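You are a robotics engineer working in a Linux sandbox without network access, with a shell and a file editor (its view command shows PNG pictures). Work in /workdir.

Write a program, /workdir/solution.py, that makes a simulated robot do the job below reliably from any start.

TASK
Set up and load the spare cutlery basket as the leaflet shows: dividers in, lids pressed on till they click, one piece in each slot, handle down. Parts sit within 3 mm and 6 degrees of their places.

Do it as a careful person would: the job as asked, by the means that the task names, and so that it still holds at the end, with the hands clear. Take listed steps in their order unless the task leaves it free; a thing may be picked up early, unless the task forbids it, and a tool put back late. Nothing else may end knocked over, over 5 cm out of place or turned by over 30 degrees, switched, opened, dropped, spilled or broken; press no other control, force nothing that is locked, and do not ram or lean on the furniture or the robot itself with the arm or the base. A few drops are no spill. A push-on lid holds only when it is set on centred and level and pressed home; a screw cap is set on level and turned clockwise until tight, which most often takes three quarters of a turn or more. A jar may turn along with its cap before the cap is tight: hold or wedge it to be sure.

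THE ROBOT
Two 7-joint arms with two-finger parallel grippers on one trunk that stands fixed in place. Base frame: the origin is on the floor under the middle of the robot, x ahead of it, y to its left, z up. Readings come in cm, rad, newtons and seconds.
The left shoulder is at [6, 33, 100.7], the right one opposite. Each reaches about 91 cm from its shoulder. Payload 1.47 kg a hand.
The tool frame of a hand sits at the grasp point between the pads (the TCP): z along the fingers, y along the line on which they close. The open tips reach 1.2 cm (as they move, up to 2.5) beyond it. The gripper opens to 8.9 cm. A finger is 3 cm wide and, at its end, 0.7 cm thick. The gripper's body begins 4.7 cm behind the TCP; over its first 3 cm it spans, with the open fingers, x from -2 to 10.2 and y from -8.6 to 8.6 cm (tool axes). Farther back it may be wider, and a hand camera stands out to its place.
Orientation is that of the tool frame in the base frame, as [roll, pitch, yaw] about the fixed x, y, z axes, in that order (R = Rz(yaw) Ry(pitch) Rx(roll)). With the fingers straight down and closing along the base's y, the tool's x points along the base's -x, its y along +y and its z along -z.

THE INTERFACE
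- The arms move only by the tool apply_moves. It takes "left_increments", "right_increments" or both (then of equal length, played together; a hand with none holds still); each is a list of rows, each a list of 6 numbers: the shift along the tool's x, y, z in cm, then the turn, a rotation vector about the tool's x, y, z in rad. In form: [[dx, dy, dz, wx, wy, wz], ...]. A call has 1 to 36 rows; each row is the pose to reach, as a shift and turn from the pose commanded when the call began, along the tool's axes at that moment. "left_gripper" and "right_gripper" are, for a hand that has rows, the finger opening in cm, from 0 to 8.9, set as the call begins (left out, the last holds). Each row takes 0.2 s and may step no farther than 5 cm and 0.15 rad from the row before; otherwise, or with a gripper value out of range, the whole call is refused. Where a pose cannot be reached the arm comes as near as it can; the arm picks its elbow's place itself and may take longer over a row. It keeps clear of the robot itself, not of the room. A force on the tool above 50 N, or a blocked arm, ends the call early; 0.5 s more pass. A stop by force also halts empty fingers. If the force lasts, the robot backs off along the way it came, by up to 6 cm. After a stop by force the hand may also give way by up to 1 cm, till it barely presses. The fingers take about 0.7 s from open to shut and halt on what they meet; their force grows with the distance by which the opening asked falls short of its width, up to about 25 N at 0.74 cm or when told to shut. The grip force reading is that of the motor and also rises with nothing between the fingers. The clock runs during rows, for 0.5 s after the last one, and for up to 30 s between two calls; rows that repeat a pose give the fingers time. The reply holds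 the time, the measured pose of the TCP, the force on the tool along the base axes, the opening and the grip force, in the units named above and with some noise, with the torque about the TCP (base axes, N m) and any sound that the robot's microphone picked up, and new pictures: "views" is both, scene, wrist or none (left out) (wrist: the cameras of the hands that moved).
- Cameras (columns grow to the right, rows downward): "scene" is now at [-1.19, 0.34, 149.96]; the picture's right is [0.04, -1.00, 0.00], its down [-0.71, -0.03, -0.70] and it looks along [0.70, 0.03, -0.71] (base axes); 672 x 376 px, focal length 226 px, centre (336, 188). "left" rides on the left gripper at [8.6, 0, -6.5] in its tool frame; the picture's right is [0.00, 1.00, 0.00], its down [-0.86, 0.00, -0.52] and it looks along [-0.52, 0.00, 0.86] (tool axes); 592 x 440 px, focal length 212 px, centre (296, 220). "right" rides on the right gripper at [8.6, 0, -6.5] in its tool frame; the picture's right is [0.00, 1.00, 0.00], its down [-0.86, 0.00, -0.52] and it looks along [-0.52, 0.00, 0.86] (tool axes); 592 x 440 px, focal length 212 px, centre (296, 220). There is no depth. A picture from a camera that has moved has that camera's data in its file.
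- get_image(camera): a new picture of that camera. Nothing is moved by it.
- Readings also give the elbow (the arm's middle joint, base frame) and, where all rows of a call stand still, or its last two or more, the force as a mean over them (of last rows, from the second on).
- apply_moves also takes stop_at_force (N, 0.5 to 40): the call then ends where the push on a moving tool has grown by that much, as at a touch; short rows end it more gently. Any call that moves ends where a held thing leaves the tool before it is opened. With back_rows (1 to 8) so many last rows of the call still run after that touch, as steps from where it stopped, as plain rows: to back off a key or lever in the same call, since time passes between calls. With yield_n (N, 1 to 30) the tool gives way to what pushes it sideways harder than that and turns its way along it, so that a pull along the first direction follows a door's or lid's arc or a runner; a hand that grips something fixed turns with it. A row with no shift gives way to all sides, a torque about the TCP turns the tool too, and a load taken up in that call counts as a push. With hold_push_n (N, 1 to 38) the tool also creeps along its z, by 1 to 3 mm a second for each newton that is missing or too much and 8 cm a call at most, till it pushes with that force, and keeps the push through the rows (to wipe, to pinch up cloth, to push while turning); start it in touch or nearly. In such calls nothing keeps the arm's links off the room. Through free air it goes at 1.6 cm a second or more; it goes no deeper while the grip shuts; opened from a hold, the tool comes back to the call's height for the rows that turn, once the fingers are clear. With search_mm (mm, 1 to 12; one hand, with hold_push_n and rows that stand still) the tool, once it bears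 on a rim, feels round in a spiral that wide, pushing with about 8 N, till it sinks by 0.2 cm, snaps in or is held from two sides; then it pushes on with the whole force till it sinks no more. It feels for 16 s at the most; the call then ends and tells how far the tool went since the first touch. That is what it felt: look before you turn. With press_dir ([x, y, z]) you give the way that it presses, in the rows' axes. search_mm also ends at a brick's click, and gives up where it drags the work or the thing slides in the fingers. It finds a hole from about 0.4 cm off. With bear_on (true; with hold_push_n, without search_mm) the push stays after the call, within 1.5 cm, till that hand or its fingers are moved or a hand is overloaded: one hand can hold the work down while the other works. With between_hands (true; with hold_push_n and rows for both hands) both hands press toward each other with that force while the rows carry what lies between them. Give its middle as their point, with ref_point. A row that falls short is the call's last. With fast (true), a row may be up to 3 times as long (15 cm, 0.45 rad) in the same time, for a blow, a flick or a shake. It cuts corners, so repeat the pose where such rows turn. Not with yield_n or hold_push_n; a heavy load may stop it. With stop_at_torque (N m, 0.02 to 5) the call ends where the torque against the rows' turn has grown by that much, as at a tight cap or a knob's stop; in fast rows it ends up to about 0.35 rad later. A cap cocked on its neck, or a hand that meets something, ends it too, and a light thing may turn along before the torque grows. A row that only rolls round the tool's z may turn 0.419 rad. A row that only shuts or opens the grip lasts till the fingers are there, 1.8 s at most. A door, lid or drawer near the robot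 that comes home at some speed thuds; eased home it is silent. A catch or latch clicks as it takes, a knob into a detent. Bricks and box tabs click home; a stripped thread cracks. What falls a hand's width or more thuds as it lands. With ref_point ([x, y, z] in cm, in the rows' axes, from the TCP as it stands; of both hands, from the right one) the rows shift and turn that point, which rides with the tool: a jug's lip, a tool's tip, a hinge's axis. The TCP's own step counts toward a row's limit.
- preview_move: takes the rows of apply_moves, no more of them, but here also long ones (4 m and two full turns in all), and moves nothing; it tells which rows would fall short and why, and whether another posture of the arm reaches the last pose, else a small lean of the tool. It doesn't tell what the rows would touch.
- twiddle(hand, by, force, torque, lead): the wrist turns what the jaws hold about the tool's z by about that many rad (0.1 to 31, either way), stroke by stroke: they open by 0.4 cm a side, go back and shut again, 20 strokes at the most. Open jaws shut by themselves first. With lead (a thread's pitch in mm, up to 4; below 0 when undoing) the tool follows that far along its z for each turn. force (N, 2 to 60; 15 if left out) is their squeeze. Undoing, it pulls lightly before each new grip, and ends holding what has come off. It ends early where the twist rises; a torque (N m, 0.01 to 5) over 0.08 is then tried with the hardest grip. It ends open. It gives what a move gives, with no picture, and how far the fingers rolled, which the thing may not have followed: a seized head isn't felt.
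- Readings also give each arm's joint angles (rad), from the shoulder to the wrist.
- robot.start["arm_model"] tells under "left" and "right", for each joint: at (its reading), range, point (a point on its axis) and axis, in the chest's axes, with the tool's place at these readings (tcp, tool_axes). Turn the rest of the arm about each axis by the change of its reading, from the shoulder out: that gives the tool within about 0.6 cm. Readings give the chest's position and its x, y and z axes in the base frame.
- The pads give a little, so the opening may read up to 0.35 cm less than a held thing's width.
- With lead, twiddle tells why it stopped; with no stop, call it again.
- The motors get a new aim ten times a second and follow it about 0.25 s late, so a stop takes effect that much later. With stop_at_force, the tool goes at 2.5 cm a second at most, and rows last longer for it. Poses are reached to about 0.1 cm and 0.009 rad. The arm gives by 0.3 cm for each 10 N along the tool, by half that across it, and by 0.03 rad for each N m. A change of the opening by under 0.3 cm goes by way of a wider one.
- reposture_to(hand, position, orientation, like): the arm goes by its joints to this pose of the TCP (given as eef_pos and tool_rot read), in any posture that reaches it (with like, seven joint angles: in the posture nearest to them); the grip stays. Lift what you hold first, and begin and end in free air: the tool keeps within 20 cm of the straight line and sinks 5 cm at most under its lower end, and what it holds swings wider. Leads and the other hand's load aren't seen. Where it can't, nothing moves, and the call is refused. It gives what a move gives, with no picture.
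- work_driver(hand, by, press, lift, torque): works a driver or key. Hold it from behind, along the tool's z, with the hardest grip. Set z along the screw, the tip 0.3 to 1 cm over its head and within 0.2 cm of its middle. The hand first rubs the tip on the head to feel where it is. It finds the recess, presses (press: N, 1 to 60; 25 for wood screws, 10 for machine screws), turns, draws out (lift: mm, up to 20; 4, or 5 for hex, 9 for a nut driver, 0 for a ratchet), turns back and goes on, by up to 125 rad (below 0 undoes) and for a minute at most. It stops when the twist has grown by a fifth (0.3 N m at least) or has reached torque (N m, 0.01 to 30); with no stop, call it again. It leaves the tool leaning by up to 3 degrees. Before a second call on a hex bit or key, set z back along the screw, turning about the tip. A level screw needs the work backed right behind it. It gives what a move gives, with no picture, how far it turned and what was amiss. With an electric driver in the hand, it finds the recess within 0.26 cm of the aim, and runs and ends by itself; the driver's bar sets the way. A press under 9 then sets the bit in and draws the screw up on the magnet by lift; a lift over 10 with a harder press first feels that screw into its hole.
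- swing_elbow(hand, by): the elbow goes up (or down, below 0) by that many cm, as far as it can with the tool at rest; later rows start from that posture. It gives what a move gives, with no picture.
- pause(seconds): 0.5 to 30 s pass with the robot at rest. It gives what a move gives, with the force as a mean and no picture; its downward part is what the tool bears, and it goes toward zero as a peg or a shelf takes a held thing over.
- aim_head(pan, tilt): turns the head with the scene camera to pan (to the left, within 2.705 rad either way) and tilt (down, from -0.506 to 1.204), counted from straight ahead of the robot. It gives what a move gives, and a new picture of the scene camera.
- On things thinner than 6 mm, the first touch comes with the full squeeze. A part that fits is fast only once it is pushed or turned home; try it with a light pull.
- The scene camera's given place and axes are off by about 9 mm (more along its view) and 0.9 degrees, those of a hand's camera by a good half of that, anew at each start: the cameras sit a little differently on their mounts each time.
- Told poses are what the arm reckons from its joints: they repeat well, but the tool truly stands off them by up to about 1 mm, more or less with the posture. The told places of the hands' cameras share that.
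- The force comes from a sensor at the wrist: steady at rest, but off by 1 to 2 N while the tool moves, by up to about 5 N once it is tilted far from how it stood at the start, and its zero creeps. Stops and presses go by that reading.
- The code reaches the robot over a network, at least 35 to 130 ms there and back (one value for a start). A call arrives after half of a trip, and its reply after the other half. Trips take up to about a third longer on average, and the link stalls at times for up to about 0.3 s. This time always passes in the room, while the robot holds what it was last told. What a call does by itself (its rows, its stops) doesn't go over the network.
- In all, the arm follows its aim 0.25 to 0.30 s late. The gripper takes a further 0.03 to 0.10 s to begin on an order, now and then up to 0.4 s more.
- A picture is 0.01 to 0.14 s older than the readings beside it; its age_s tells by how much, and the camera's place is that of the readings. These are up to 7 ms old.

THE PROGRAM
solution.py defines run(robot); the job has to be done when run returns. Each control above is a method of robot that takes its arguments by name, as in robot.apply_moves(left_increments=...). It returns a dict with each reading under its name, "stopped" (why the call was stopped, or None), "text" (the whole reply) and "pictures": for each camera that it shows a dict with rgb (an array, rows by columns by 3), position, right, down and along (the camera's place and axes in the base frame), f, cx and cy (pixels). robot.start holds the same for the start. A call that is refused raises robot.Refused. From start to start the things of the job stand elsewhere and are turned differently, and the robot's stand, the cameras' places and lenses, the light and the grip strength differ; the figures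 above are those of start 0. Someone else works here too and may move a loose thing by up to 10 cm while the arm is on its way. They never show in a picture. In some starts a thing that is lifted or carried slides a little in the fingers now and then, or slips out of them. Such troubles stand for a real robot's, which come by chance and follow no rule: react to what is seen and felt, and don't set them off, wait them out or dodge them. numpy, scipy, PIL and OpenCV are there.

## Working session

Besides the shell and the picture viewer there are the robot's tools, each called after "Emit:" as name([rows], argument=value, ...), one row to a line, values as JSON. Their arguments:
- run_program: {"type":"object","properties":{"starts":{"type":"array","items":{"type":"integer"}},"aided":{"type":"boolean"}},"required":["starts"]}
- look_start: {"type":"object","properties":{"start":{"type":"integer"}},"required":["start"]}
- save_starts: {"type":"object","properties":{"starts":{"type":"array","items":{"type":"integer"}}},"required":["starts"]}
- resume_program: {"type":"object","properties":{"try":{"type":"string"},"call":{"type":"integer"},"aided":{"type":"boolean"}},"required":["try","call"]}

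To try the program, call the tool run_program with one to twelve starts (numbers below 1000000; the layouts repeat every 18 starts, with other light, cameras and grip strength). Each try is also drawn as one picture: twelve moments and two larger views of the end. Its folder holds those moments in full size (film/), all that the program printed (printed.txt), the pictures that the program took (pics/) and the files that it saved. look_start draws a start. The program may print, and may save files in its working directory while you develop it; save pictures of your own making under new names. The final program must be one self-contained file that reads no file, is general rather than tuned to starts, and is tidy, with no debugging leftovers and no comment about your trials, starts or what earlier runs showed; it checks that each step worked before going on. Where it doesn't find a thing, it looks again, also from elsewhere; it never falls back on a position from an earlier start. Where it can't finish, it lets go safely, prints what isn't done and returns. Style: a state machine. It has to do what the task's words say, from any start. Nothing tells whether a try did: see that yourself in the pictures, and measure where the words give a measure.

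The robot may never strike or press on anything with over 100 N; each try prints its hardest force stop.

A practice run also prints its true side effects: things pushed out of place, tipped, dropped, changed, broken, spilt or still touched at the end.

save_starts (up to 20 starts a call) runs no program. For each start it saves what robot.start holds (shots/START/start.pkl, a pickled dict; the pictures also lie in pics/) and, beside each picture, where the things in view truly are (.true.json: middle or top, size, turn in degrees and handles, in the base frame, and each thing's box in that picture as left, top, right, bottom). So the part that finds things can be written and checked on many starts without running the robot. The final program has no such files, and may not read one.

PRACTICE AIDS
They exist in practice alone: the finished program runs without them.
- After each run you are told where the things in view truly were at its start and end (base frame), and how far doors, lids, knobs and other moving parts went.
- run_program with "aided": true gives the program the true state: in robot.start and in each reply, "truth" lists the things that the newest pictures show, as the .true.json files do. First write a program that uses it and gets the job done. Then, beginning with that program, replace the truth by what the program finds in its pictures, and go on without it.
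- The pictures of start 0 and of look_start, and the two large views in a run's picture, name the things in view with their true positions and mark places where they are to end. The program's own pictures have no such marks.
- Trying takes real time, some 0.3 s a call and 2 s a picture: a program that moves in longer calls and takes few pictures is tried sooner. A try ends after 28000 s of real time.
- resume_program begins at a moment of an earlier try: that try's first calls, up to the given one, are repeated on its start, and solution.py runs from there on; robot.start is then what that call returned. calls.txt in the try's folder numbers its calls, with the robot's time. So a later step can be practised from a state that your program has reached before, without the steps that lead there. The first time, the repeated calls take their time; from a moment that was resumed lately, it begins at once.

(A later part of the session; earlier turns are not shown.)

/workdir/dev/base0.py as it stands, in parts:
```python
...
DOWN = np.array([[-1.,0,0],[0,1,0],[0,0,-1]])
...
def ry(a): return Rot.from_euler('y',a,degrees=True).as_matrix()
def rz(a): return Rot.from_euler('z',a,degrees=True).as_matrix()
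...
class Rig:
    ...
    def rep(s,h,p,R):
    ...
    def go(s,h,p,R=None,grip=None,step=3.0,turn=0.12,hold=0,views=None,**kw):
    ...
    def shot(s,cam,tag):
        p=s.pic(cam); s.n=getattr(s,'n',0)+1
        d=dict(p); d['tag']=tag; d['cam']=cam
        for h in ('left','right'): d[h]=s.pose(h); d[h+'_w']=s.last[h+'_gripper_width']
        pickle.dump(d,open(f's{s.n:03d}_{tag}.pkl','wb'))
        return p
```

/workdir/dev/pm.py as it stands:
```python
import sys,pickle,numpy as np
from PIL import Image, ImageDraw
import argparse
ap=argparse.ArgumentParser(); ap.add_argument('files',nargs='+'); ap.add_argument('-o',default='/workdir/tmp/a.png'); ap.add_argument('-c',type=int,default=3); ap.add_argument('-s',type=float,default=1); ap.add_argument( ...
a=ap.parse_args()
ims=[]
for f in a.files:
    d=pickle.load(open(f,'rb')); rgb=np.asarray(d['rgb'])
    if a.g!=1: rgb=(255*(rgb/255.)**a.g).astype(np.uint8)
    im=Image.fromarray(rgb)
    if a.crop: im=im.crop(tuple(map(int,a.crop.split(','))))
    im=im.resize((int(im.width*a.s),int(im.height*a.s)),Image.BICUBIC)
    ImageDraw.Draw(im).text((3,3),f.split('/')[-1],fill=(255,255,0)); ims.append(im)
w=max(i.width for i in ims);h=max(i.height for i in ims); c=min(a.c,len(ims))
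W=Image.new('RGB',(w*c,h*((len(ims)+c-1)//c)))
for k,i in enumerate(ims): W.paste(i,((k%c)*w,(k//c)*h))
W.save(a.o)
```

View /workdir/tmp/a.png

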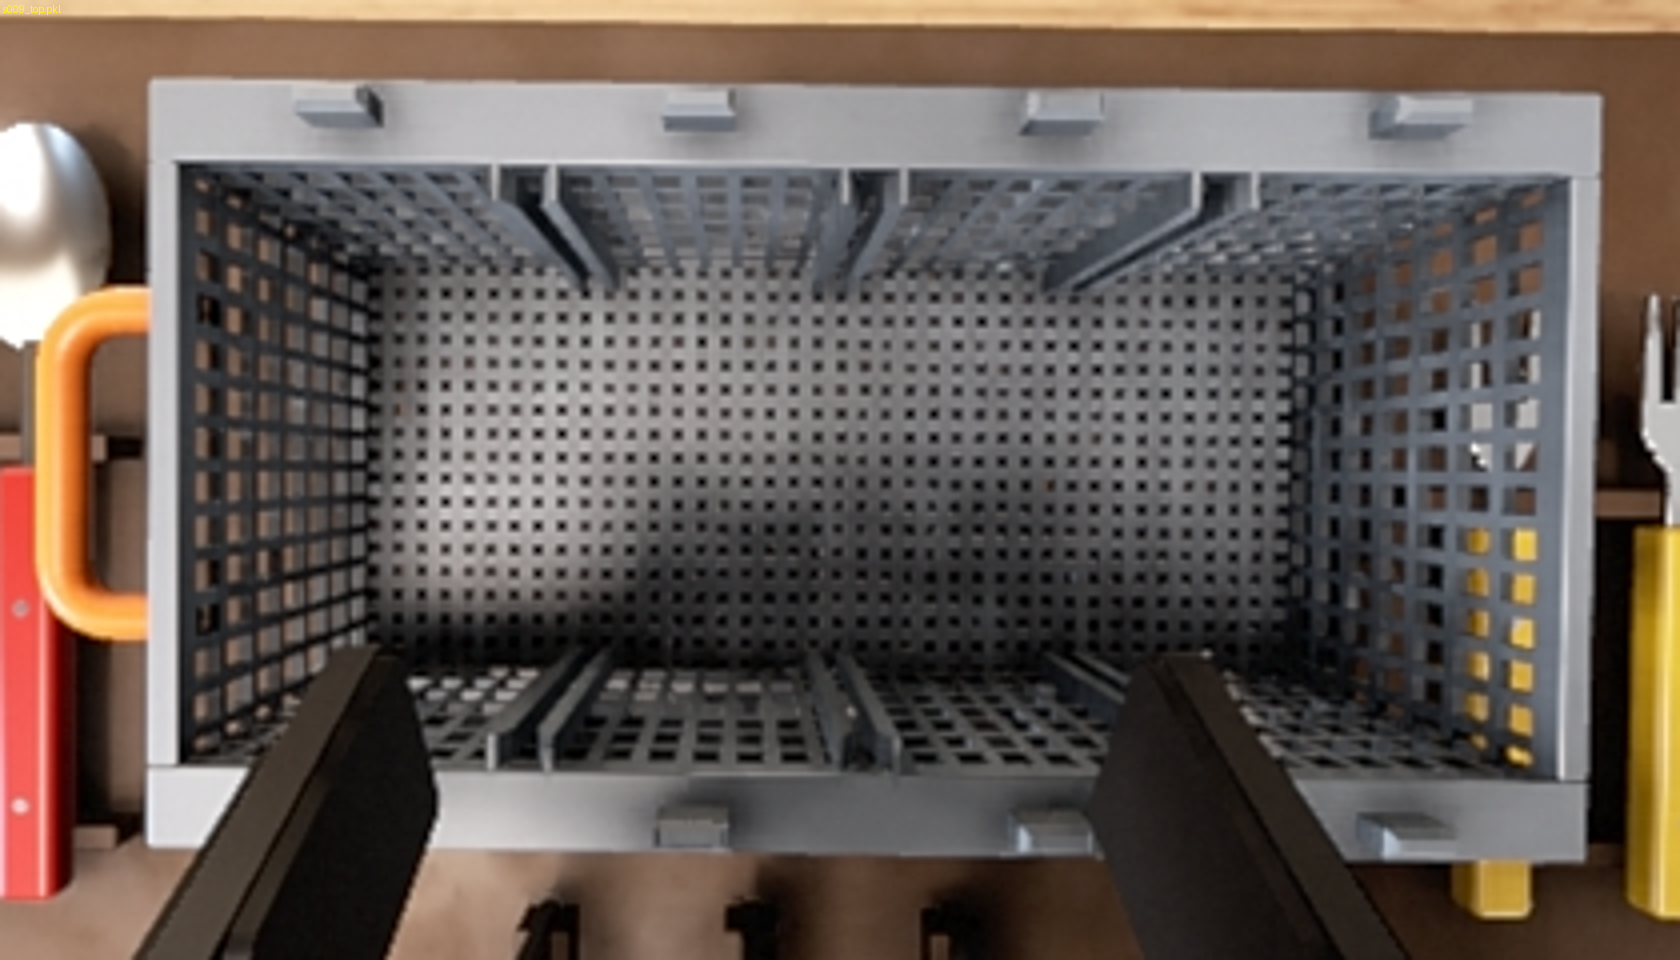

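View /workdir/tmp/b.png

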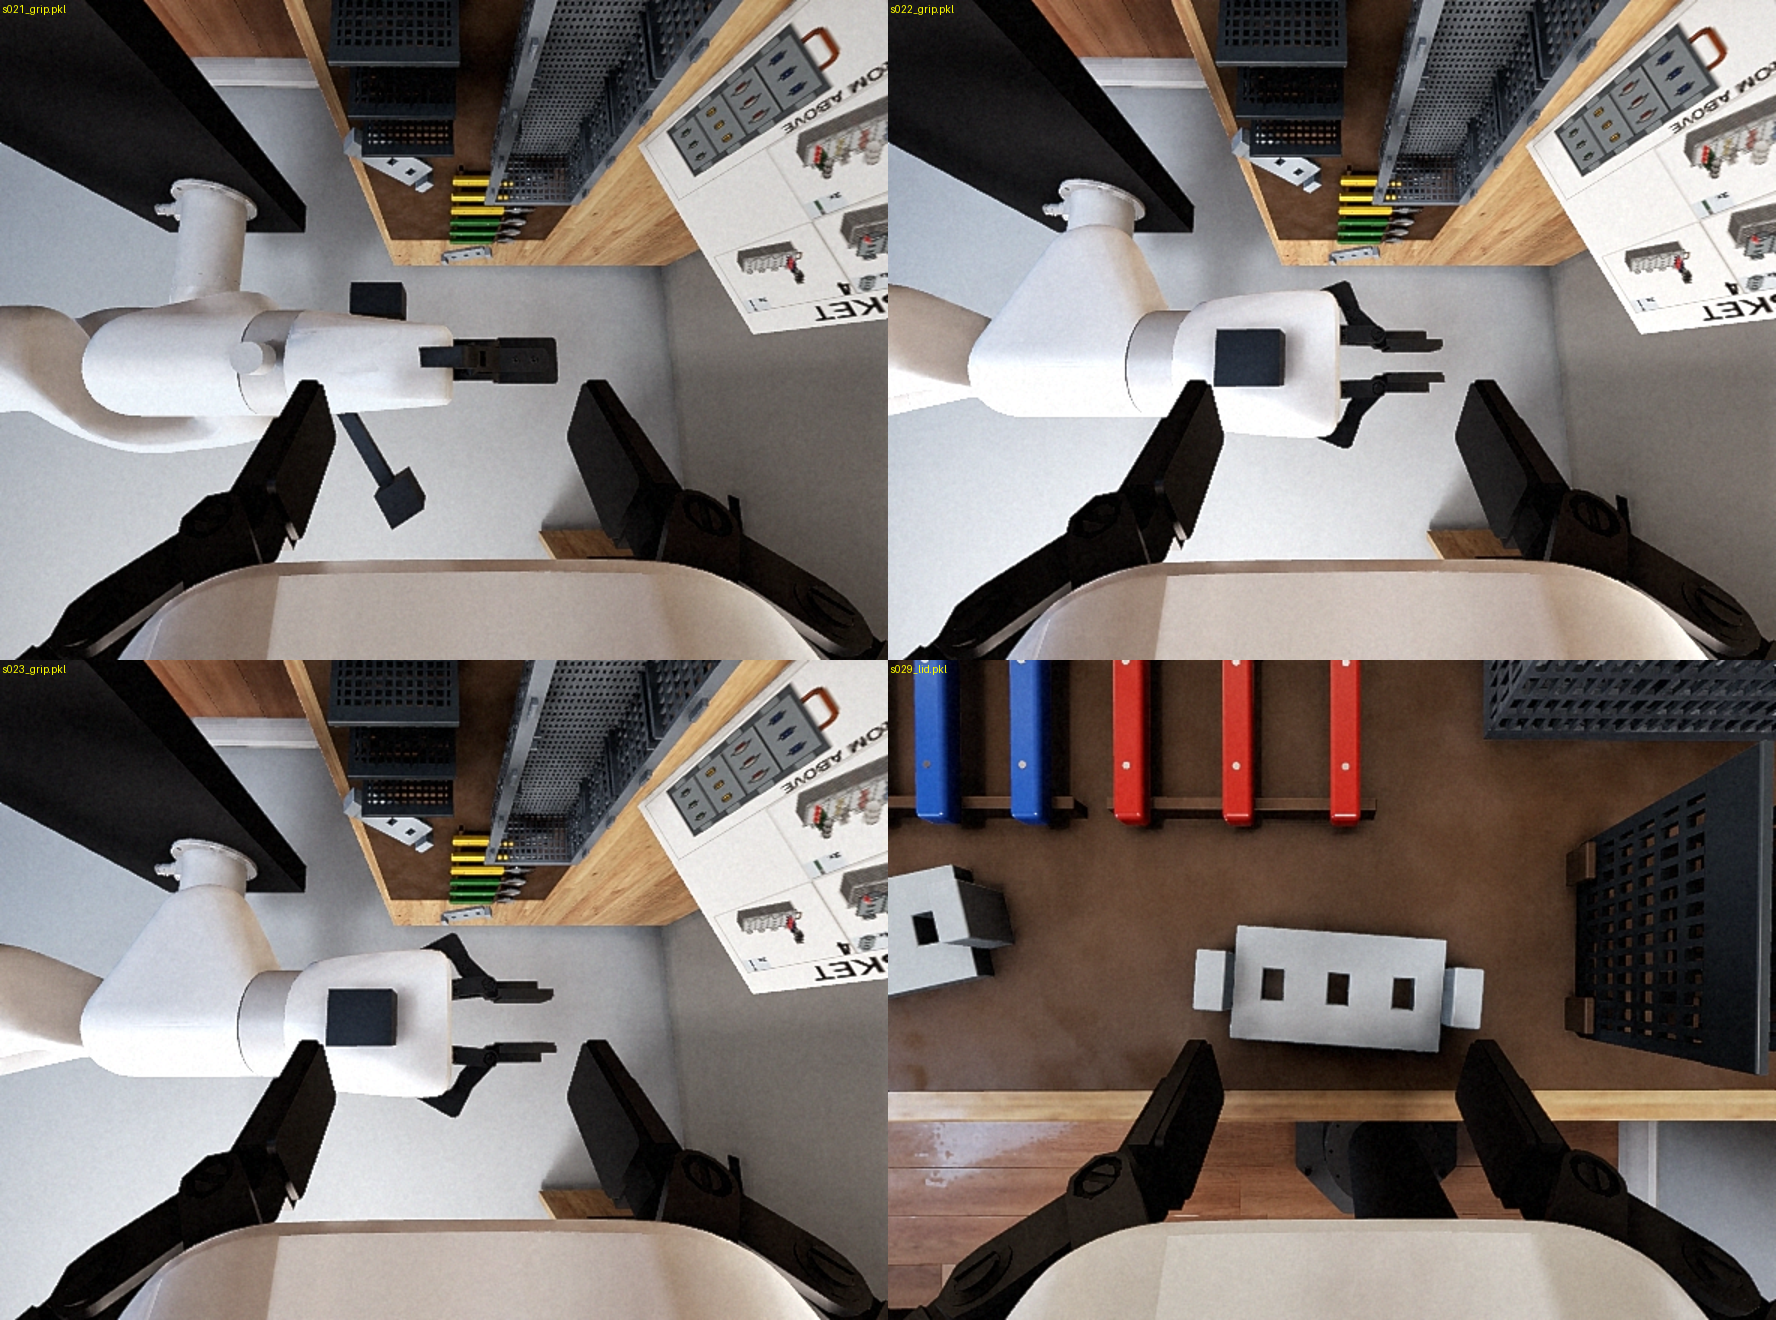

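```bash
cd /workdir; cat > dev/ba.py <<'EOF'
import numpy as np, pickle, cv2, glob, sys, itertools
from scipy.spatial.transform import Rotation as Rot
from scipy.optimize import least_squares
def load(f): return pickle.load(open(f,'rb'))
def campose(d,x):
    R=np.array([d['right'],d['down'],d['along']],float).T; u,_,v=np.linalg.svd(R); R=u@v
    return np.array(d['position'])+R@x[:3], R@Rot.from_rotvec(x[3:6]).as_matrix()
def rays(d,x,uv):
    c,R=campose(d,x); f=d['f']*(1+x[6])
    n=(np.asarray(uv,float)+.5-[d['cx'],d['cy']])/f
    r2=(n**2).sum(1,keepdims=True); n=n*(1+x[7]*r2)
    v=np.c_[n,np.ones(len(n))]@R.T
    return c,v/np.linalg.norm(v,axis=1)[:,None]
def project(d,x,P):
    c,R=campose(d,x); q=(np.atleast_2d(P)-c)@R; n0=q[:,:2]/q[:,2:]; n=n0
    for _ in range(6): n=n0/(1+x[7]*(n**2).sum(1,keepdims=True))
    return n*d['f']*(1+x[6])+[d['cx']-.5,d['cy']-.5]
def mask():
    m=np.full((440,592),255,np.uint8)
    cv2.fillPoly(m,[np.array([[0,440],[0,400],[100,335],[150,290],[185,250],[225,255],[232,310],[195,395],[400,395],[375,300],[385,250],[420,255],[460,310],[592,400],[592,440]])],0)
    return m
def ortho(d,x,z,box,res):
    xs=np.arange(box[1],box[0],-res); ys=np.arange(box[3],box[2],-res)
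    X,Y=np.meshgrid(xs,ys,indexing='ij'); P=np.c_[X.ravel(),Y.ravel(),np.full(X.size,z)]
    uv=project(d,x,P).astype(np.float32).reshape(*X.shape,2)
    c,R=campose(d,x); uv[(((P-c)@R)[:,2]<1).reshape(X.shape)]=-10
    return cv2.remap(np.asarray(d['rgb']),uv[...,0],uv[...,1],cv2.INTER_CUBIC),uv
def calibrate(D,free=8):
    sift=cv2.SIFT_create(contrastThreshold=0.02,enable_precise_upscale=True); K=[]
    for d in D:
        k,de=sift.detectAndCompute(cv2.cvtColor(np.asarray(d['rgb']),cv2.COLOR_RGB2GRAY),mask()); K.append((np.array([p.pt for p in k]),de))
    M=[]; x=np.zeros(8)
    def res(x,M):
        o=[]
        for i,j,a,b in M:
            c1,v1=rays(D[i],x,a); c2,v2=rays(D[j],x,b); t=c2-c1; t/=np.linalg.norm(t)
            n1=np.cross(t,v1); n2=np.cross(t,v2)
            o.append(211*(n1*v2).sum(1)/np.sqrt((n1**2).sum(1)+(n2**2).sum(1)))
        return np.concatenate(o)
    for i,j in itertools.combinations(range(len(D)),2):
        m=cv2.BFMatcher().knnMatch(K[i][1],K[j][1],k=2); m=[a for a,b in m if a.distance<.7*b.distance]
        if len(m)<8: continue
        a=K[i][0][[q.queryIdx for q in m]]; b=K[j][0][[q.trainIdx for q in m]]
        ok=np.abs(res(x,[(i,j,a,b)]))<12
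        if ok.sum()>5: M.append((i,j,a[ok],b[ok]))
    for sc in (3,1,.4):
        r=least_squares(lambda y:res(np.r_[y,np.zeros(8-free)],M),x[:free],loss='cauchy',f_scale=sc,x_scale=np.array([1,1,1,.02,.02,.02,.02,.02])[:free]); x=np.r_[r.x,np.zeros(8-free)]
    print('n',len(r.fun),'med',np.median(np.abs(r.fun)),np.round(x,4))
    return x
if __name__=='__main__':
    D=[load(f) for f in sorted(glob.glob('runs/005_start6/s0*.pkl'))]
    print({k:v for k,v in D[0].items() if k!='rgb'})
    R=[d for d in D[:19]]
    for fr in (6,7,8): x=calibrate(R,fr)
    np.save('tmp/xr.npy',calibrate(R,6))
    L=[d for d in D if d['cam']=='left']; L=L[:2]+L[5:]
    for fr in (8,7,6): x=calibrate(L,fr)
    np.save('tmp/xl.npy',x)
EOF
python3 dev/ba.py; python3 -c "import cv2,numpy,scipy;print(cv2.__version__,numpy.__version__,scipy.__version__)"
```

```text
{'position': array([ 50.59,  -5.51, 104.53]), 'right': (array([59.21, -5.49, 98.11]), array([[-0.99999423, -0.00159743,  0.00299745],
       [-0.00159265,  0.99999746,  0.00159743],
       [-0.003     ,  0.00159265, -0.99999423]])), 'down': array([0.8539, 0.0021, 0.5204]), 'along': array([ 0.5204,  0.0029, -0.8539]), 'f': 211.5, 'cx': 296.0, 'cy': 220.0, 'age_s': 0.094, 'tag': 'b', 'cam': 'right', 'left': (array([ 35.  ,  45.01, 109.97]), array([[-9.99997824e-01, -5.93838757e-04,  1.99964673e-03],
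       [-5.92652370e-04,  9.99999648e-01,  5.93838757e-04],
       [-1.99999867e-03,  5.92652370e-04, -9.99997824e-01]])), 'left_w': 8.88, 'right_w': 8.88}
4.12.0 2.3.5 1.16.1Traceback (most recent call last):
  File "/workdir/dev/ba.py", line 54, in <module>
    for fr in (6,7,8): x=calibrate(R,fr)
                         ~~~~~~~~~^^^^^^
  File "/workdir/dev/ba.py", line 44, in calibrate
    ok=np.abs(res(x,[(i,j,a,b)]))<12
              ~~~^^^^^^^^^^^^^^^
  File "/workdir/dev/ba.py", line 36, in res
    c1,v1=rays(D[i],x,a); c2,v2=rays(D[j],x,b); t=c2-c1; t/=np.linalg.norm(t)
          ~~~~^^^^^^^^^^
  File "/workdir/dev/ba.py", line 9, in rays
    c,R=campose(d,x); f=d['f']*(1+x[6])
        ~~~~~~~^^^^^
  File "/workdir/dev/ba.py", line 6, in campose
    R=np.array([d['right'],d['down'],d['along']],float).T; u,_,v=np.linalg.svd(R); R=u@v
      ~~~~~~~~^^^^^^^^^^^^^^^^^^^^^^^^^^^^^^^^^^^^^^^^^
ValueError: setting an array element with a sequence. The requested array has an inhomogeneous shape after 1 dimensions. The detected shape was (3,) + inhomogeneous part.
```

```bash
cd /workdir; sed -i "s/d\[h\]=s.pose(h); d/d[h+'_pose']=s.pose(h); d/" dev/base0.py; python3 - <<'EOF'
import glob,pickle,numpy as np
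for f in glob.glob('runs/005_start6/s0*.pkl'):
    d=pickle.load(open(f,'rb'))
    if isinstance(d['right'],tuple):
        d['right_pose']=d['right']; d['left_pose']=d.pop('left'); d['right']=np.cross(d['down'],d['along']); pickle.dump(d,open(f,'wb'))
EOF
python3 dev/ba.py | tail -7
```

```text
n 3012 med 0.4525131643144956 [-0.4142  0.155  -0.0073 -0.0105  0.0015 -0.0152  0.      0.    ]
n 3012 med 0.4449562671221553 [-0.4104  0.1494  0.0417 -0.0107  0.0014 -0.0152 -0.0032  0.    ]
n 3012 med 0.4682414315485204 [-0.359   0.2226 -0.0652 -0.0091 -0.     -0.0161 -0.0025 -0.0011]
n 3012 med 0.4525131643144956 [-0.4142  0.155  -0.0073 -0.0105  0.0015 -0.0152  0.      0.    ]
n 180 med 0.25258855652515444 [-0.0114  0.3536 -0.017  -0.0142  0.0035 -0.0098 -0.0151  0.0052]
n 180 med 0.24215737521998854 [-0.1762  0.6191 -0.2229 -0.0142  0.0046 -0.0129 -0.0134  0.    ]
n 180 med 0.27034805736930556 [-0.4732  0.5797 -0.5082 -0.0139  0.0055 -0.0068  0.      0.    ]
```

```bash
cd /workdir; cat > dev/meas.py <<'EOF'
import sys; sys.path.insert(0,'/workdir/dev')
from ba import *
import matplotlib
EOF
python3 -c "import matplotlib" ; cat > dev/meas.py <<'EOF'
import sys; sys.path.insert(0,'/workdir/dev')
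from ba import *
from PIL import Image, ImageDraw
def grid(img,box,res,every=1.0,label=''):
    im=Image.fromarray(img); dr=ImageDraw.Draw(im)
    for x in np.arange(np.ceil(box[0]/every)*every,box[1],every):
        r=(box[1]-x)/res; dr.line([(0,r),(12,r)],fill=(0,255,0)); dr.text((14,r-5),f'{x:g}',fill=(0,255,0))
    for y in np.arange(np.ceil(box[2]/every)*every,box[3],every):
        c=(box[3]-y)/res; dr.line([(c,0),(c,12)],fill=(0,255,0)); dr.text((c-8,14),f'{y:g}',fill=(0,255,0))
    for x in np.arange(np.ceil(box[0]/every)*every,box[1],every):
        for y in np.arange(np.ceil(box[2]/every)*every,box[3],every):
            r=(box[1]-x)/res;c=(box[3]-y)/res; dr.ellipse([c-1,r-1,c+1,r+1],fill=(0,255,0))
    dr.text((40,30),label,fill=(255,255,0))
    return im
def stack(ims,out,c=1):
    w=max(i.width for i in ims);h=max(i.height for i in ims)
    W=Image.new('RGB',(w*c,h*((len(ims)+c-1)//c)))
    for k,i in enumerate(ims): W.paste(i,((k%c)*w,(k//c)*h))
    W.save(out)
def sweep(D,X,box,zs,res=0.04):
    out=[]
    for z in zs:
        G=[]
        for d,x in zip(D,X):
            g=ortho(d,x,z,box,res)[0].astype(np.float32).mean(2); g=cv2.GaussianBlur(g,(0,0),1)-cv2.GaussianBlur(g,(0,0),6); G.append((g-g.mean())/g.std())
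        out.append(np.mean([(a*b).mean() for a,b in itertools.combinations(G,2)]))
    out=np.array(out); return round(zs[out.argmax()],2),round(out.max(),2)
EOF
cat > tmp/m1.py <<'EOF'
import sys; sys.path.insert(0,'/workdir/dev')
from meas import *
D=[None]+[load(f) for f in sorted(glob.glob('runs/005_start6/s0*.pkl'))]
xr=np.load('tmp/xr.npy'); xl=np.load('tmp/xl.npy')
S=[D[i] for i in (8,9,10,12)]
print('rim',sweep(S,[xr]*4,(64.2,66,-18,6),np.arange(81,85,.05)))
print('floor',sweep(S,[xr]*4,(58,62,-12,0),np.arange(74,77,.05)))
print('mat edge',sweep(S,[xr]*4,(71,73,-12,0),np.arange(73,77,.05)))
box=(52,67,-19.5,9.5)
ims=[grid(ortho(D[i],xr,82.8,box,.02)[0],box,.02) for i in (9,2)]
stack(ims,'tmp/a.png')
EOF
python3 tmp/m1.py
```

```text
rim (np.float64(82.65), np.float32(0.71))
floor (np.float64(75.2), np.float32(0.67))
mat edge (np.float64(74.7), np.float32(0.77))Traceback (most recent call last):
  File "<string>", line 1, in <module>
    import matplotlib
ModuleNotFoundError: No module named 'matplotlib'
```

View /workdir/tmp/a.png

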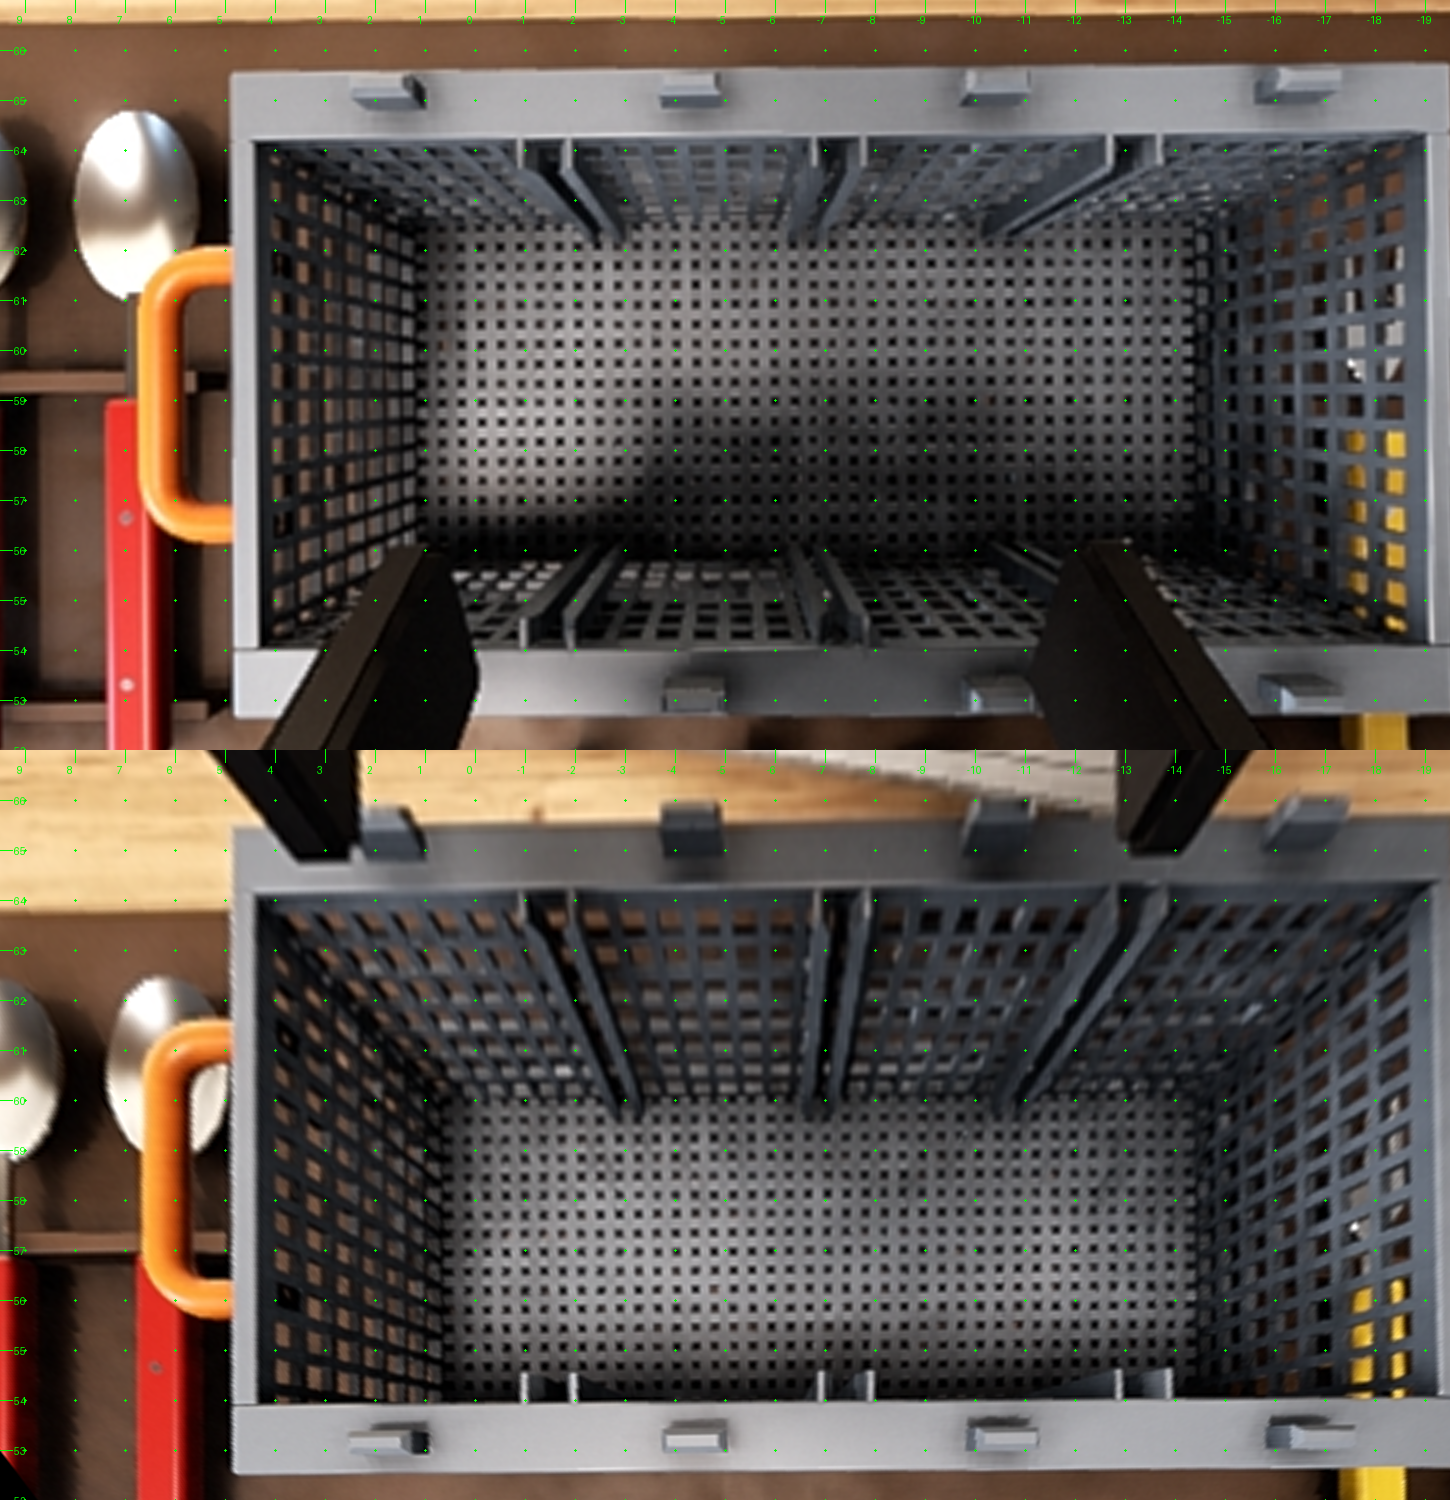

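```bash
cd /workdir; cat > tmp/m1.py <<'EOF'
import sys; sys.path.insert(0,'/workdir/dev')
from meas import *
D=[None]+[load(f) for f in sorted(glob.glob('runs/005_start6/s0*.pkl'))]
xr=np.load('tmp/xr.npy'); xl=np.load('tmp/xl.npy')
box=(47,70,-50,-20); b2=(47,70,9,39)
ims=[grid(ortho(D[17],xr,76.5,box,.03)[0],box,.03),grid(ortho(D[28],xl,76.5,b2,.03)[0],b2,.03)]
box=(33,48,-30,0); b2=(33,48,0,30)
ims+=[grid(ortho(D[15],xr,75.7,box,.03)[0],box,.03),grid(ortho(D[29],xl,75.7,b2,.03)[0],b2,.03)]
stack(ims,'tmp/a.png',2)
Image.open('tmp/a.png').crop((0,0,2000,1270)).save('tmp/a.png')
EOF
python3 tmp/m1.py; cd runs/005_start6;  python3 ../../dev/pm.py s030*.pkl s031*.pkl -s 3.5 -c 1 --crop 0,150,480,270 -o /workdir/tmp/b.png -g 0.8
```

```text
(no output)
```

View /workdir/tmp/a.png

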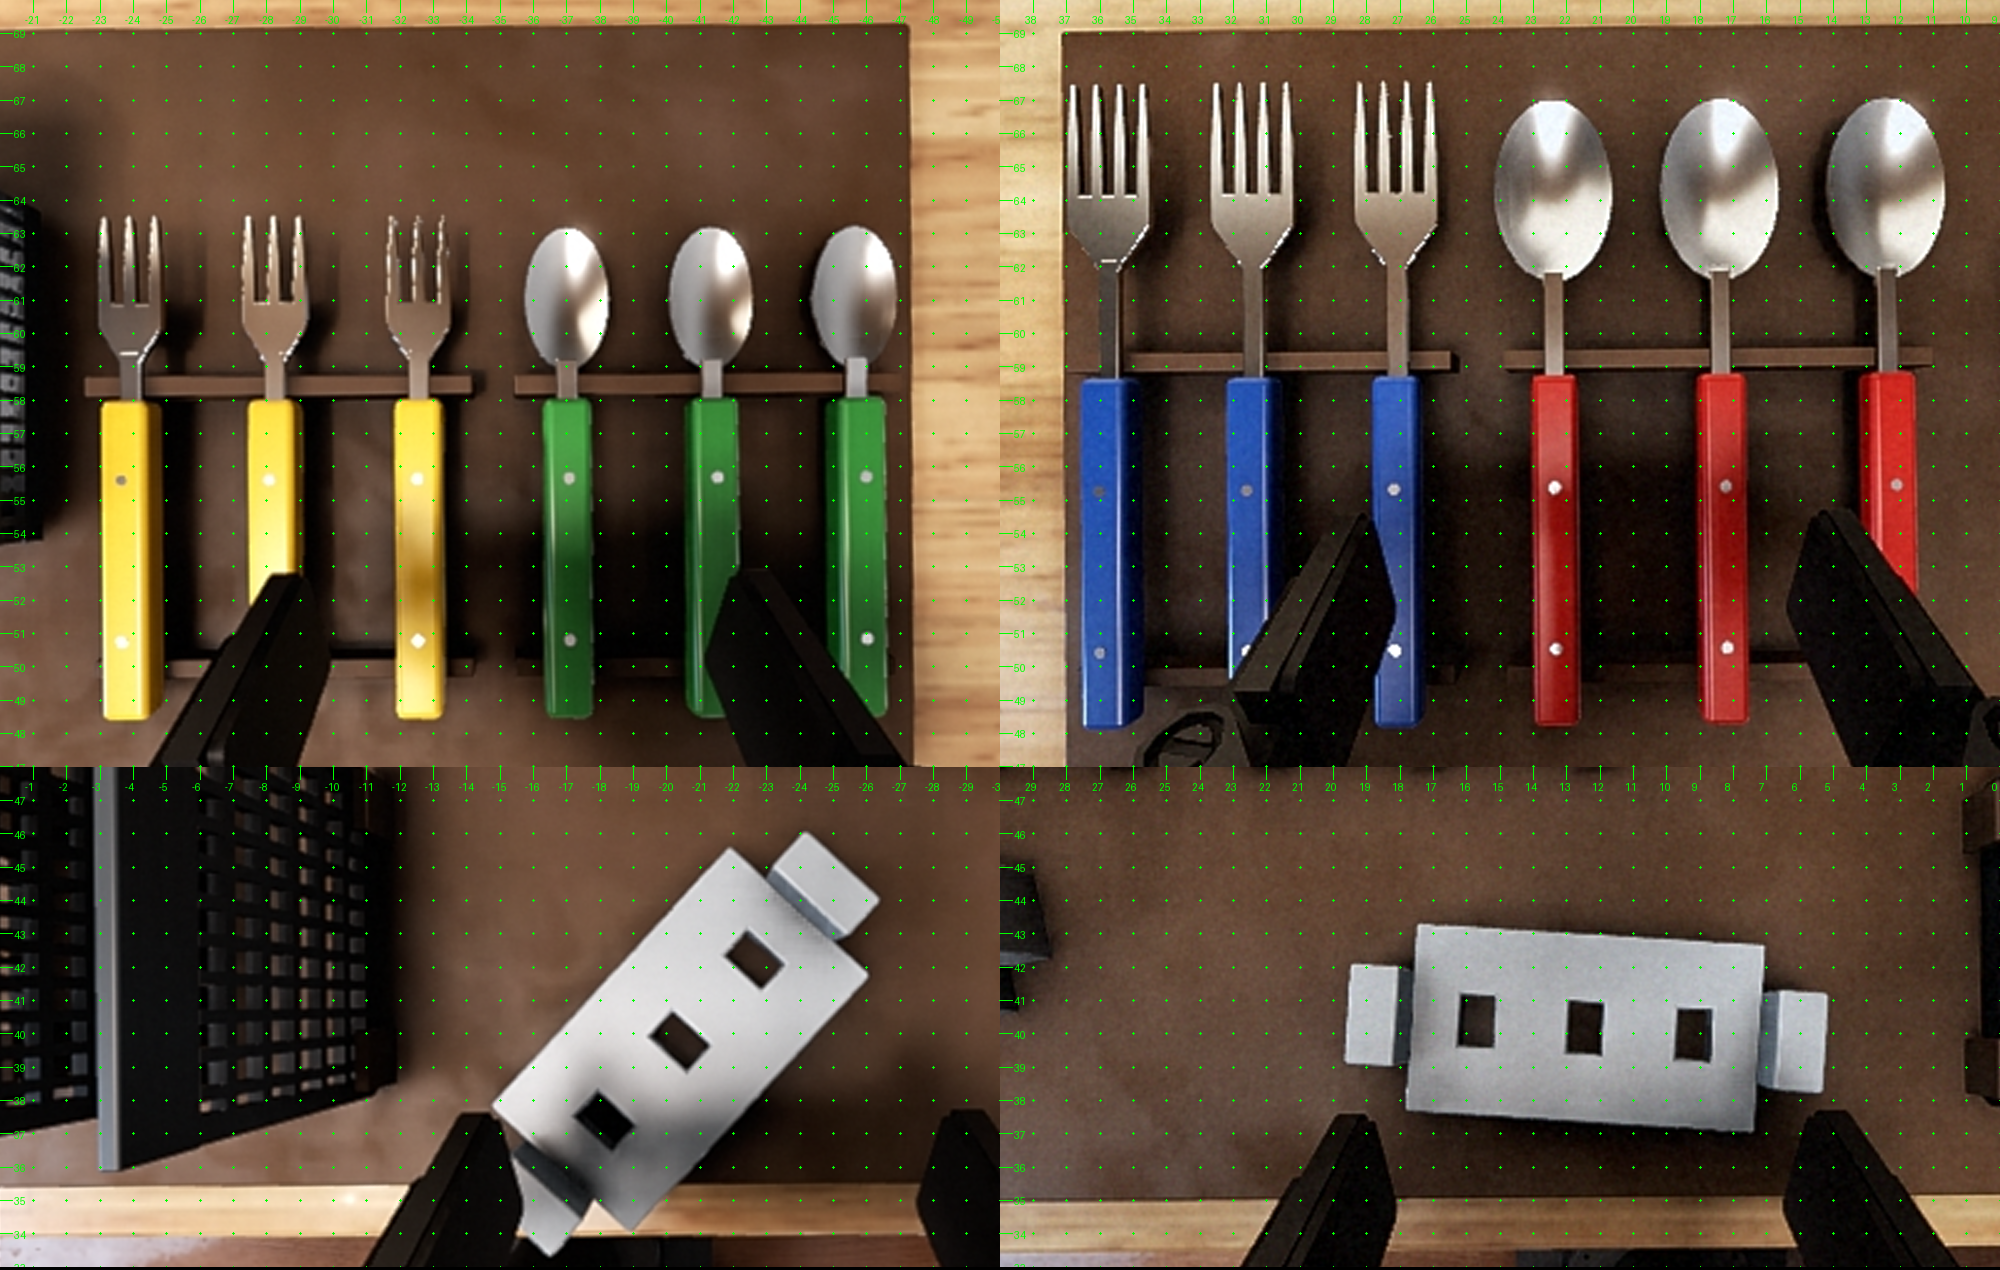

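View /workdir/tmp/b.png

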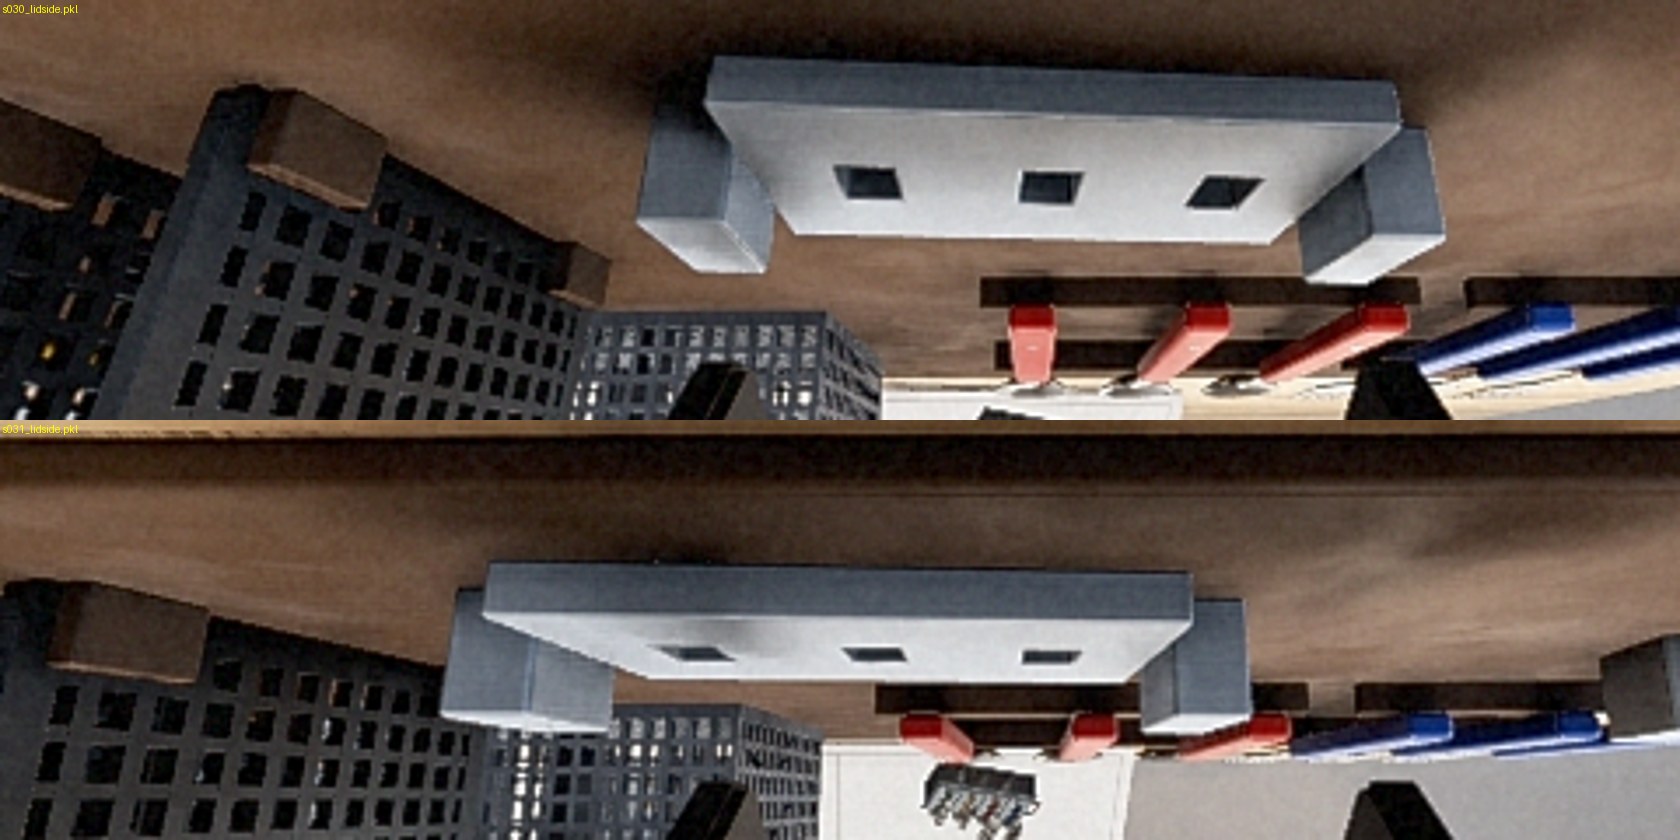

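```bash
cd /workdir; cat dev/base0.py > solution.py; cat >> solution.py <<'EOF'
def tr(g,name):
    r=g.r.get_image(camera='scene')
    for t in r['truth']:
        if name in t['name']: print('   T',t['name'],t['centre'],t['yaw'],t['tilt'],t['foot_top_z'])
def run(robot):
    g=Rig(robot)
    X,Y=43.0,-5.5
    BX,BY=59.2,-7.4
    g.go('left',[35,45,110],DOWN)
    h='right'
    g.rep(h,[50,-15,102],DOWN)
    g.rep('left',[52,16,98],rz(-80)@ry(-25)@DOWN)
    for k,(dy,gy) in enumerate(((-5.2,-5.9),(0,0),(5.2,5.9))):
        g.go(h,[X,Y+dy,88],DOWN,grip=2.5)
        g.go(h,[X,Y+dy,82.6],hold=1)
        g.go(h,[X,Y+dy,82.6],grip=0,hold=2); print('grip',g.last['right_gripper_force'])
        if k==0: g.shot(h,'dgrip')
        g.go(h,[X,Y+dy,93],step=2)
        ox=(0,0.15,-0.15)[k]
        g.go(h,[BX+ox,BY+gy,91],hold=1)
        g.shot(h,'dover'); g.shot('left','dover')
        g.go(h,[BX+ox,BY+gy,89.5],stop_at_force=4,step=.3)
        if g.bad:
            g.go(h,g.cmd[h][0],hold=8,hold_push_n=8,search_mm=4)
        g.go(h,[g.cmd[h][0][0],g.cmd[h][0][1],82.3],stop_at_force=8,step=.5)
        g.shot('left','din')
        g.go(h,g.cmd[h][0],grip=2.0,hold=2)
        g.go(h,g.cmd[h][0]+[0,0,10])
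        g.shot(h,'din')
        tr(g,'div')
    # lid at (39.7,-20.4) yaw -133
    g.go(h,[45,-20,95],DOWN)
    g.go('left',[45,30,105],DOWN)
    g.go(h,[X+15,-37.1,90],DOWN,grip=4.0)
    for nm,p,w in (('coffee',[X+5.5+12.7,-41.5],3.8),('cake',[X+5.5+13.4,-28.2],3.2)):
        g.go(h,p+[86],DOWN,grip=w)
        g.go(h,p+[77.55],hold=1,step=2)
        g.go(h,p+[77.55],grip=0,hold=3); print('grip',g.last['right_gripper_force'])
        g.go(h,p+[84],step=1,hold=3); g.shot(h,nm); tr(g,nm)
        g.go(h,p+[77.6],step=1,hold=1,stop_at_force=5)
        g.go(h,g.cmd[h][0],grip=w,hold=2)
        g.go(h,p+[88])
    h='left'
    for nm,p,w in (('soup',[X+5.5+16.2,17.3],4.9),('dinner',[X+5.5+17,31.6],3.8)):
        g.go(h,p+[92],DOWN,grip=w)
        g.go(h,p+[77.55],hold=1,step=2)
        g.go(h,p+[77.55],grip=0,hold=3); print('grip',g.last['left_gripper_force'])
        g.go(h,p+[84],step=1,hold=3); g.shot(h,nm); tr(g,nm)
        print(g.r.pause(seconds=5)['text']); tr(g,nm)
        g.go(h,p+[77.6],step=1,hold=1,stop_at_force=5)
        g.go(h,g.cmd[h][0],grip=w,hold=2)
        g.go(h,p+[92])
EOF
```

```text
(no output)
```

Emit:
run_program(starts=[6], aided=true)

```text
start 6: the program ran to its end; ended at 137 s after 89 calls; force stops 0; side effects: none; picture: runs/006_start6/film.png
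truly, at the start (base frame, cm): basket divider middle [43.0, -0.3, 78.4], turned -90.0 degrees; basket divider middle [43.0, -5.5, 78.4], turned -90.0 degrees; basket divider middle [43.0, -10.7, 78.4], turned -90.0 degrees; dinner fork middle [58.3, 36.0, 76.2], turned -90.0 degrees; dinner fork middle [58.3, 31.6, 76.2], turned -90.0 degrees; dinner fork middle [58.3, 27.2, 76.2], turned -90.0 degrees; soup spoon middle [58.0, 22.4, 76.1], turned -90.0 degrees; soup spoon middle [58.0, 17.3, 76.1], turned -90.0 degrees; soup spoon middle [58.0, 12.2, 76.1], turned -90.0 degrees; cake fork middle [56.1, -23.8, 76.2], turned -90.0 degrees; cake fork middle [56.1, -28.2, 76.2], turned -90.0 degrees; cake fork middle [56.1, -32.6, 76.2], turned -90.0 degrees; coffee spoon middle [55.9, -37.1, 76.2], turned -90.0 degrees; coffee spoon middle [55.9, -41.5, 76.2], turned -90.0 degrees; coffee spoon middle [55.9, -45.9, 76.2], turned -90.0 degrees; slotted lid middle [42.8, 36.3, 75.9], turned 12.0 degrees
truly, at the end (base frame, cm): basket divider middle [59.1, -1.5, 78.8], turned -90.0 degrees; basket divider middle [59.3, -7.5, 78.8], turned -90.0 degrees; basket divider middle [59.3, -13.5, 78.8], turned -90.0 degrees; dinner fork middle [58.3, 36.0, 76.2], turned -88.0 degrees; dinner fork middle [58.2, 31.6, 76.2], turned -90.0 degrees; dinner fork middle [58.3, 27.1, 76.2], turned -90.0 degrees; soup spoon middle [58.0, 22.7, 76.1], turned -87.0 degrees; soup spoon middle [58.0, 17.3, 76.1], turned -89.0 degrees; soup spoon middle [58.0, 12.0, 76.1], turned -92.0 degrees; cake fork middle [56.1, -23.8, 76.2], turned -90.0 degrees; cake fork middle [56.1, -28.3, 76.2], turned -91.0 degrees; cake fork middle [56.1, -32.6, 76.2], turned -90.0 degrees; coffee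 spoon middle [55.9, -37.1, 76.2], turned -90.0 degrees; coffee spoon middle [56.0, -41.5, 76.2], turned -91.0 degrees; coffee spoon middle [55.9, -45.9, 76.2], turned -93.0 degrees; slotted lid middle [42.8, 36.3, 75.9], turned 12.0 degrees
[ 0.1 -0.1 -0.3] F [-0.3, 0.1, -0.2] w 3.55 q [-2.2, -1.0, 2.2, 1.6, 0.9, 1.1, 2.9] t 114.2
l -> [64.7 17.3 77.6] err [ 0.05  0.03 -0.01] [ 0.1 -0.1  0. ] F [-0.1, 0.1, -0.1] w 4.92 q [-2.2, -1.0, 2.2, 1.6, 0.9, 1.1, 2.9] t 115.5
l -> [64.7 17.3 92. ] err [0.02 0.   0.01] [ 0.1 -0.1  0. ] F [-0.1, 0.1, -0.1] w 4.92 q [-2.1, -0.8, 2.0, 1.4, 0.8, 1.3, 3.0] t 117.3
l -> [65.5 31.6 92. ] err [ 0.   -0.03  0.  ] [ 0.  -0.1 -0.1] F [0.1, 0.2, -0.4] w 3.85 q [-2.3, -0.8, 2.0, 1.5, 0.7, 1.3, 2.7] t 118.8
l -> [65.5  31.6  77.55] err [0.   0.04 0.03] [ 0.1 -0.1  0. ] F [-0.1, 0.3, 0.1] w 3.85 q [-2.4, -1.0, 2.1, 1.6, 0.9, 1.1, 2.6] t 121.2
l -> [65.5  31.6  77.55] err [0.09 0.03 0.04] [ 0.1 -0.1  0. ] F [-0.1, 0.2, 0.4] w 2.48 q [-2.4, -1.0, 2.1, 1.6, 0.9, 1.1, 2.6] t 122.8
grip 20.2
l -> [65.5 31.6 84. ] err [ 0.06 -0.03  0.  ] [ 0.1 -0.2  0. ] F [-0.1, 0.1, -0.4] w 2.48 q [-2.3, -0.9, 2.1, 1.6, 0.8, 1.2, 2.7] t 125.3
   T dinner fork [58.3, 36.0, 76.2] -88.0 90 [75.8, 76.7]
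   T dinner fork [58.2, 31.6, 82.6] -90.0 90 [82.2, 83.1]
   T dinner fork [58.3, 27.1, 76.2] -90.0 90 [75.8, 76.7]
time: 131.0
left_eef_pos: [65.55, 31.57, 84.0]
left_tool_rot: [3.14, 0.003, -3.141]
left_wrist_force: [-0.2, 0.3, -0.2]
left_mean force: [-0.16, 0.16, -0.32]
left_torque: [-0.04, -0.07, 0.0]
left_gripper_width: 2.48
left_gripper_force: 20.1
left_joint angles: [-2.33, -0.881, 2.073, 1.609, 0.827, 1.161, 2.688]
left_elbow: [26.02, 18.59, 117.4]
right_eef_pos: [61.87, -28.27, 87.99]
right_tool_rot: [3.141, 0.002, -3.14]
right_wrist_force: [-0.3, -0.2, 0.3]
right_mean force: [-0.25, -0.28, 0.1]
right_torque: [0.0, -0.04, 0.0]
right_gripper_width: 3.26
right_gripper_force: 0.0
right_joint angles: [-0.538, 0.492, 0.726, 1.78, -0.379, 1.011, -2.808]
right_elbow: [22.58, -38.88, 124.72]
chest position: [-0.02, 0.01, 100.7]
chest axes: [[1.0, 0.0, 0.0], [0.0, 1.0, 0.0], [0.0, 0.0, 1.0]]
head pan, tilt: [-0.138, 0.942]
   T dinner fork [58.3, 36.0, 76.2] -88.0 90 [75.8, 76.7]
   T dinner fork [58.2, 31.6, 82.6] -90.0 90 [82.1, 83.1]
   T dinner fork [58.3, 27.1, 76.2] -90.0 90 [75.8, 76.7]
l -> [65.5 31.6 77.6] err [0.08 0.   0.01] [ 0.1 -0.1  0. ] F [-0.3, 0.2, -0.2] w 2.48 q [-2.4, -1.0, 2.2, 1.6, 0.9, 1.1, 2.7] t 134.4
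l -> [65.5 31.6 77.6] err [0.08 0.01 0.01] [ 0.1 -0.1  0. ] F [-0.1, 0.4, 0.2] w 3.81 q [-2.4, -1.0, 2.2, 1.6, 0.9, 1.1, 2.7] t 135.7
l -> [65.5 31.6 92. ] err [-0.01  0.06  0.04] [ 0.1 -0.2  0. ] F [-0.1, 0.4, -0.1] w 3.81 q [-2.3, -0.8, 2.0, 1.5, 0.7, 1.3, 2.7] t 137.3
```

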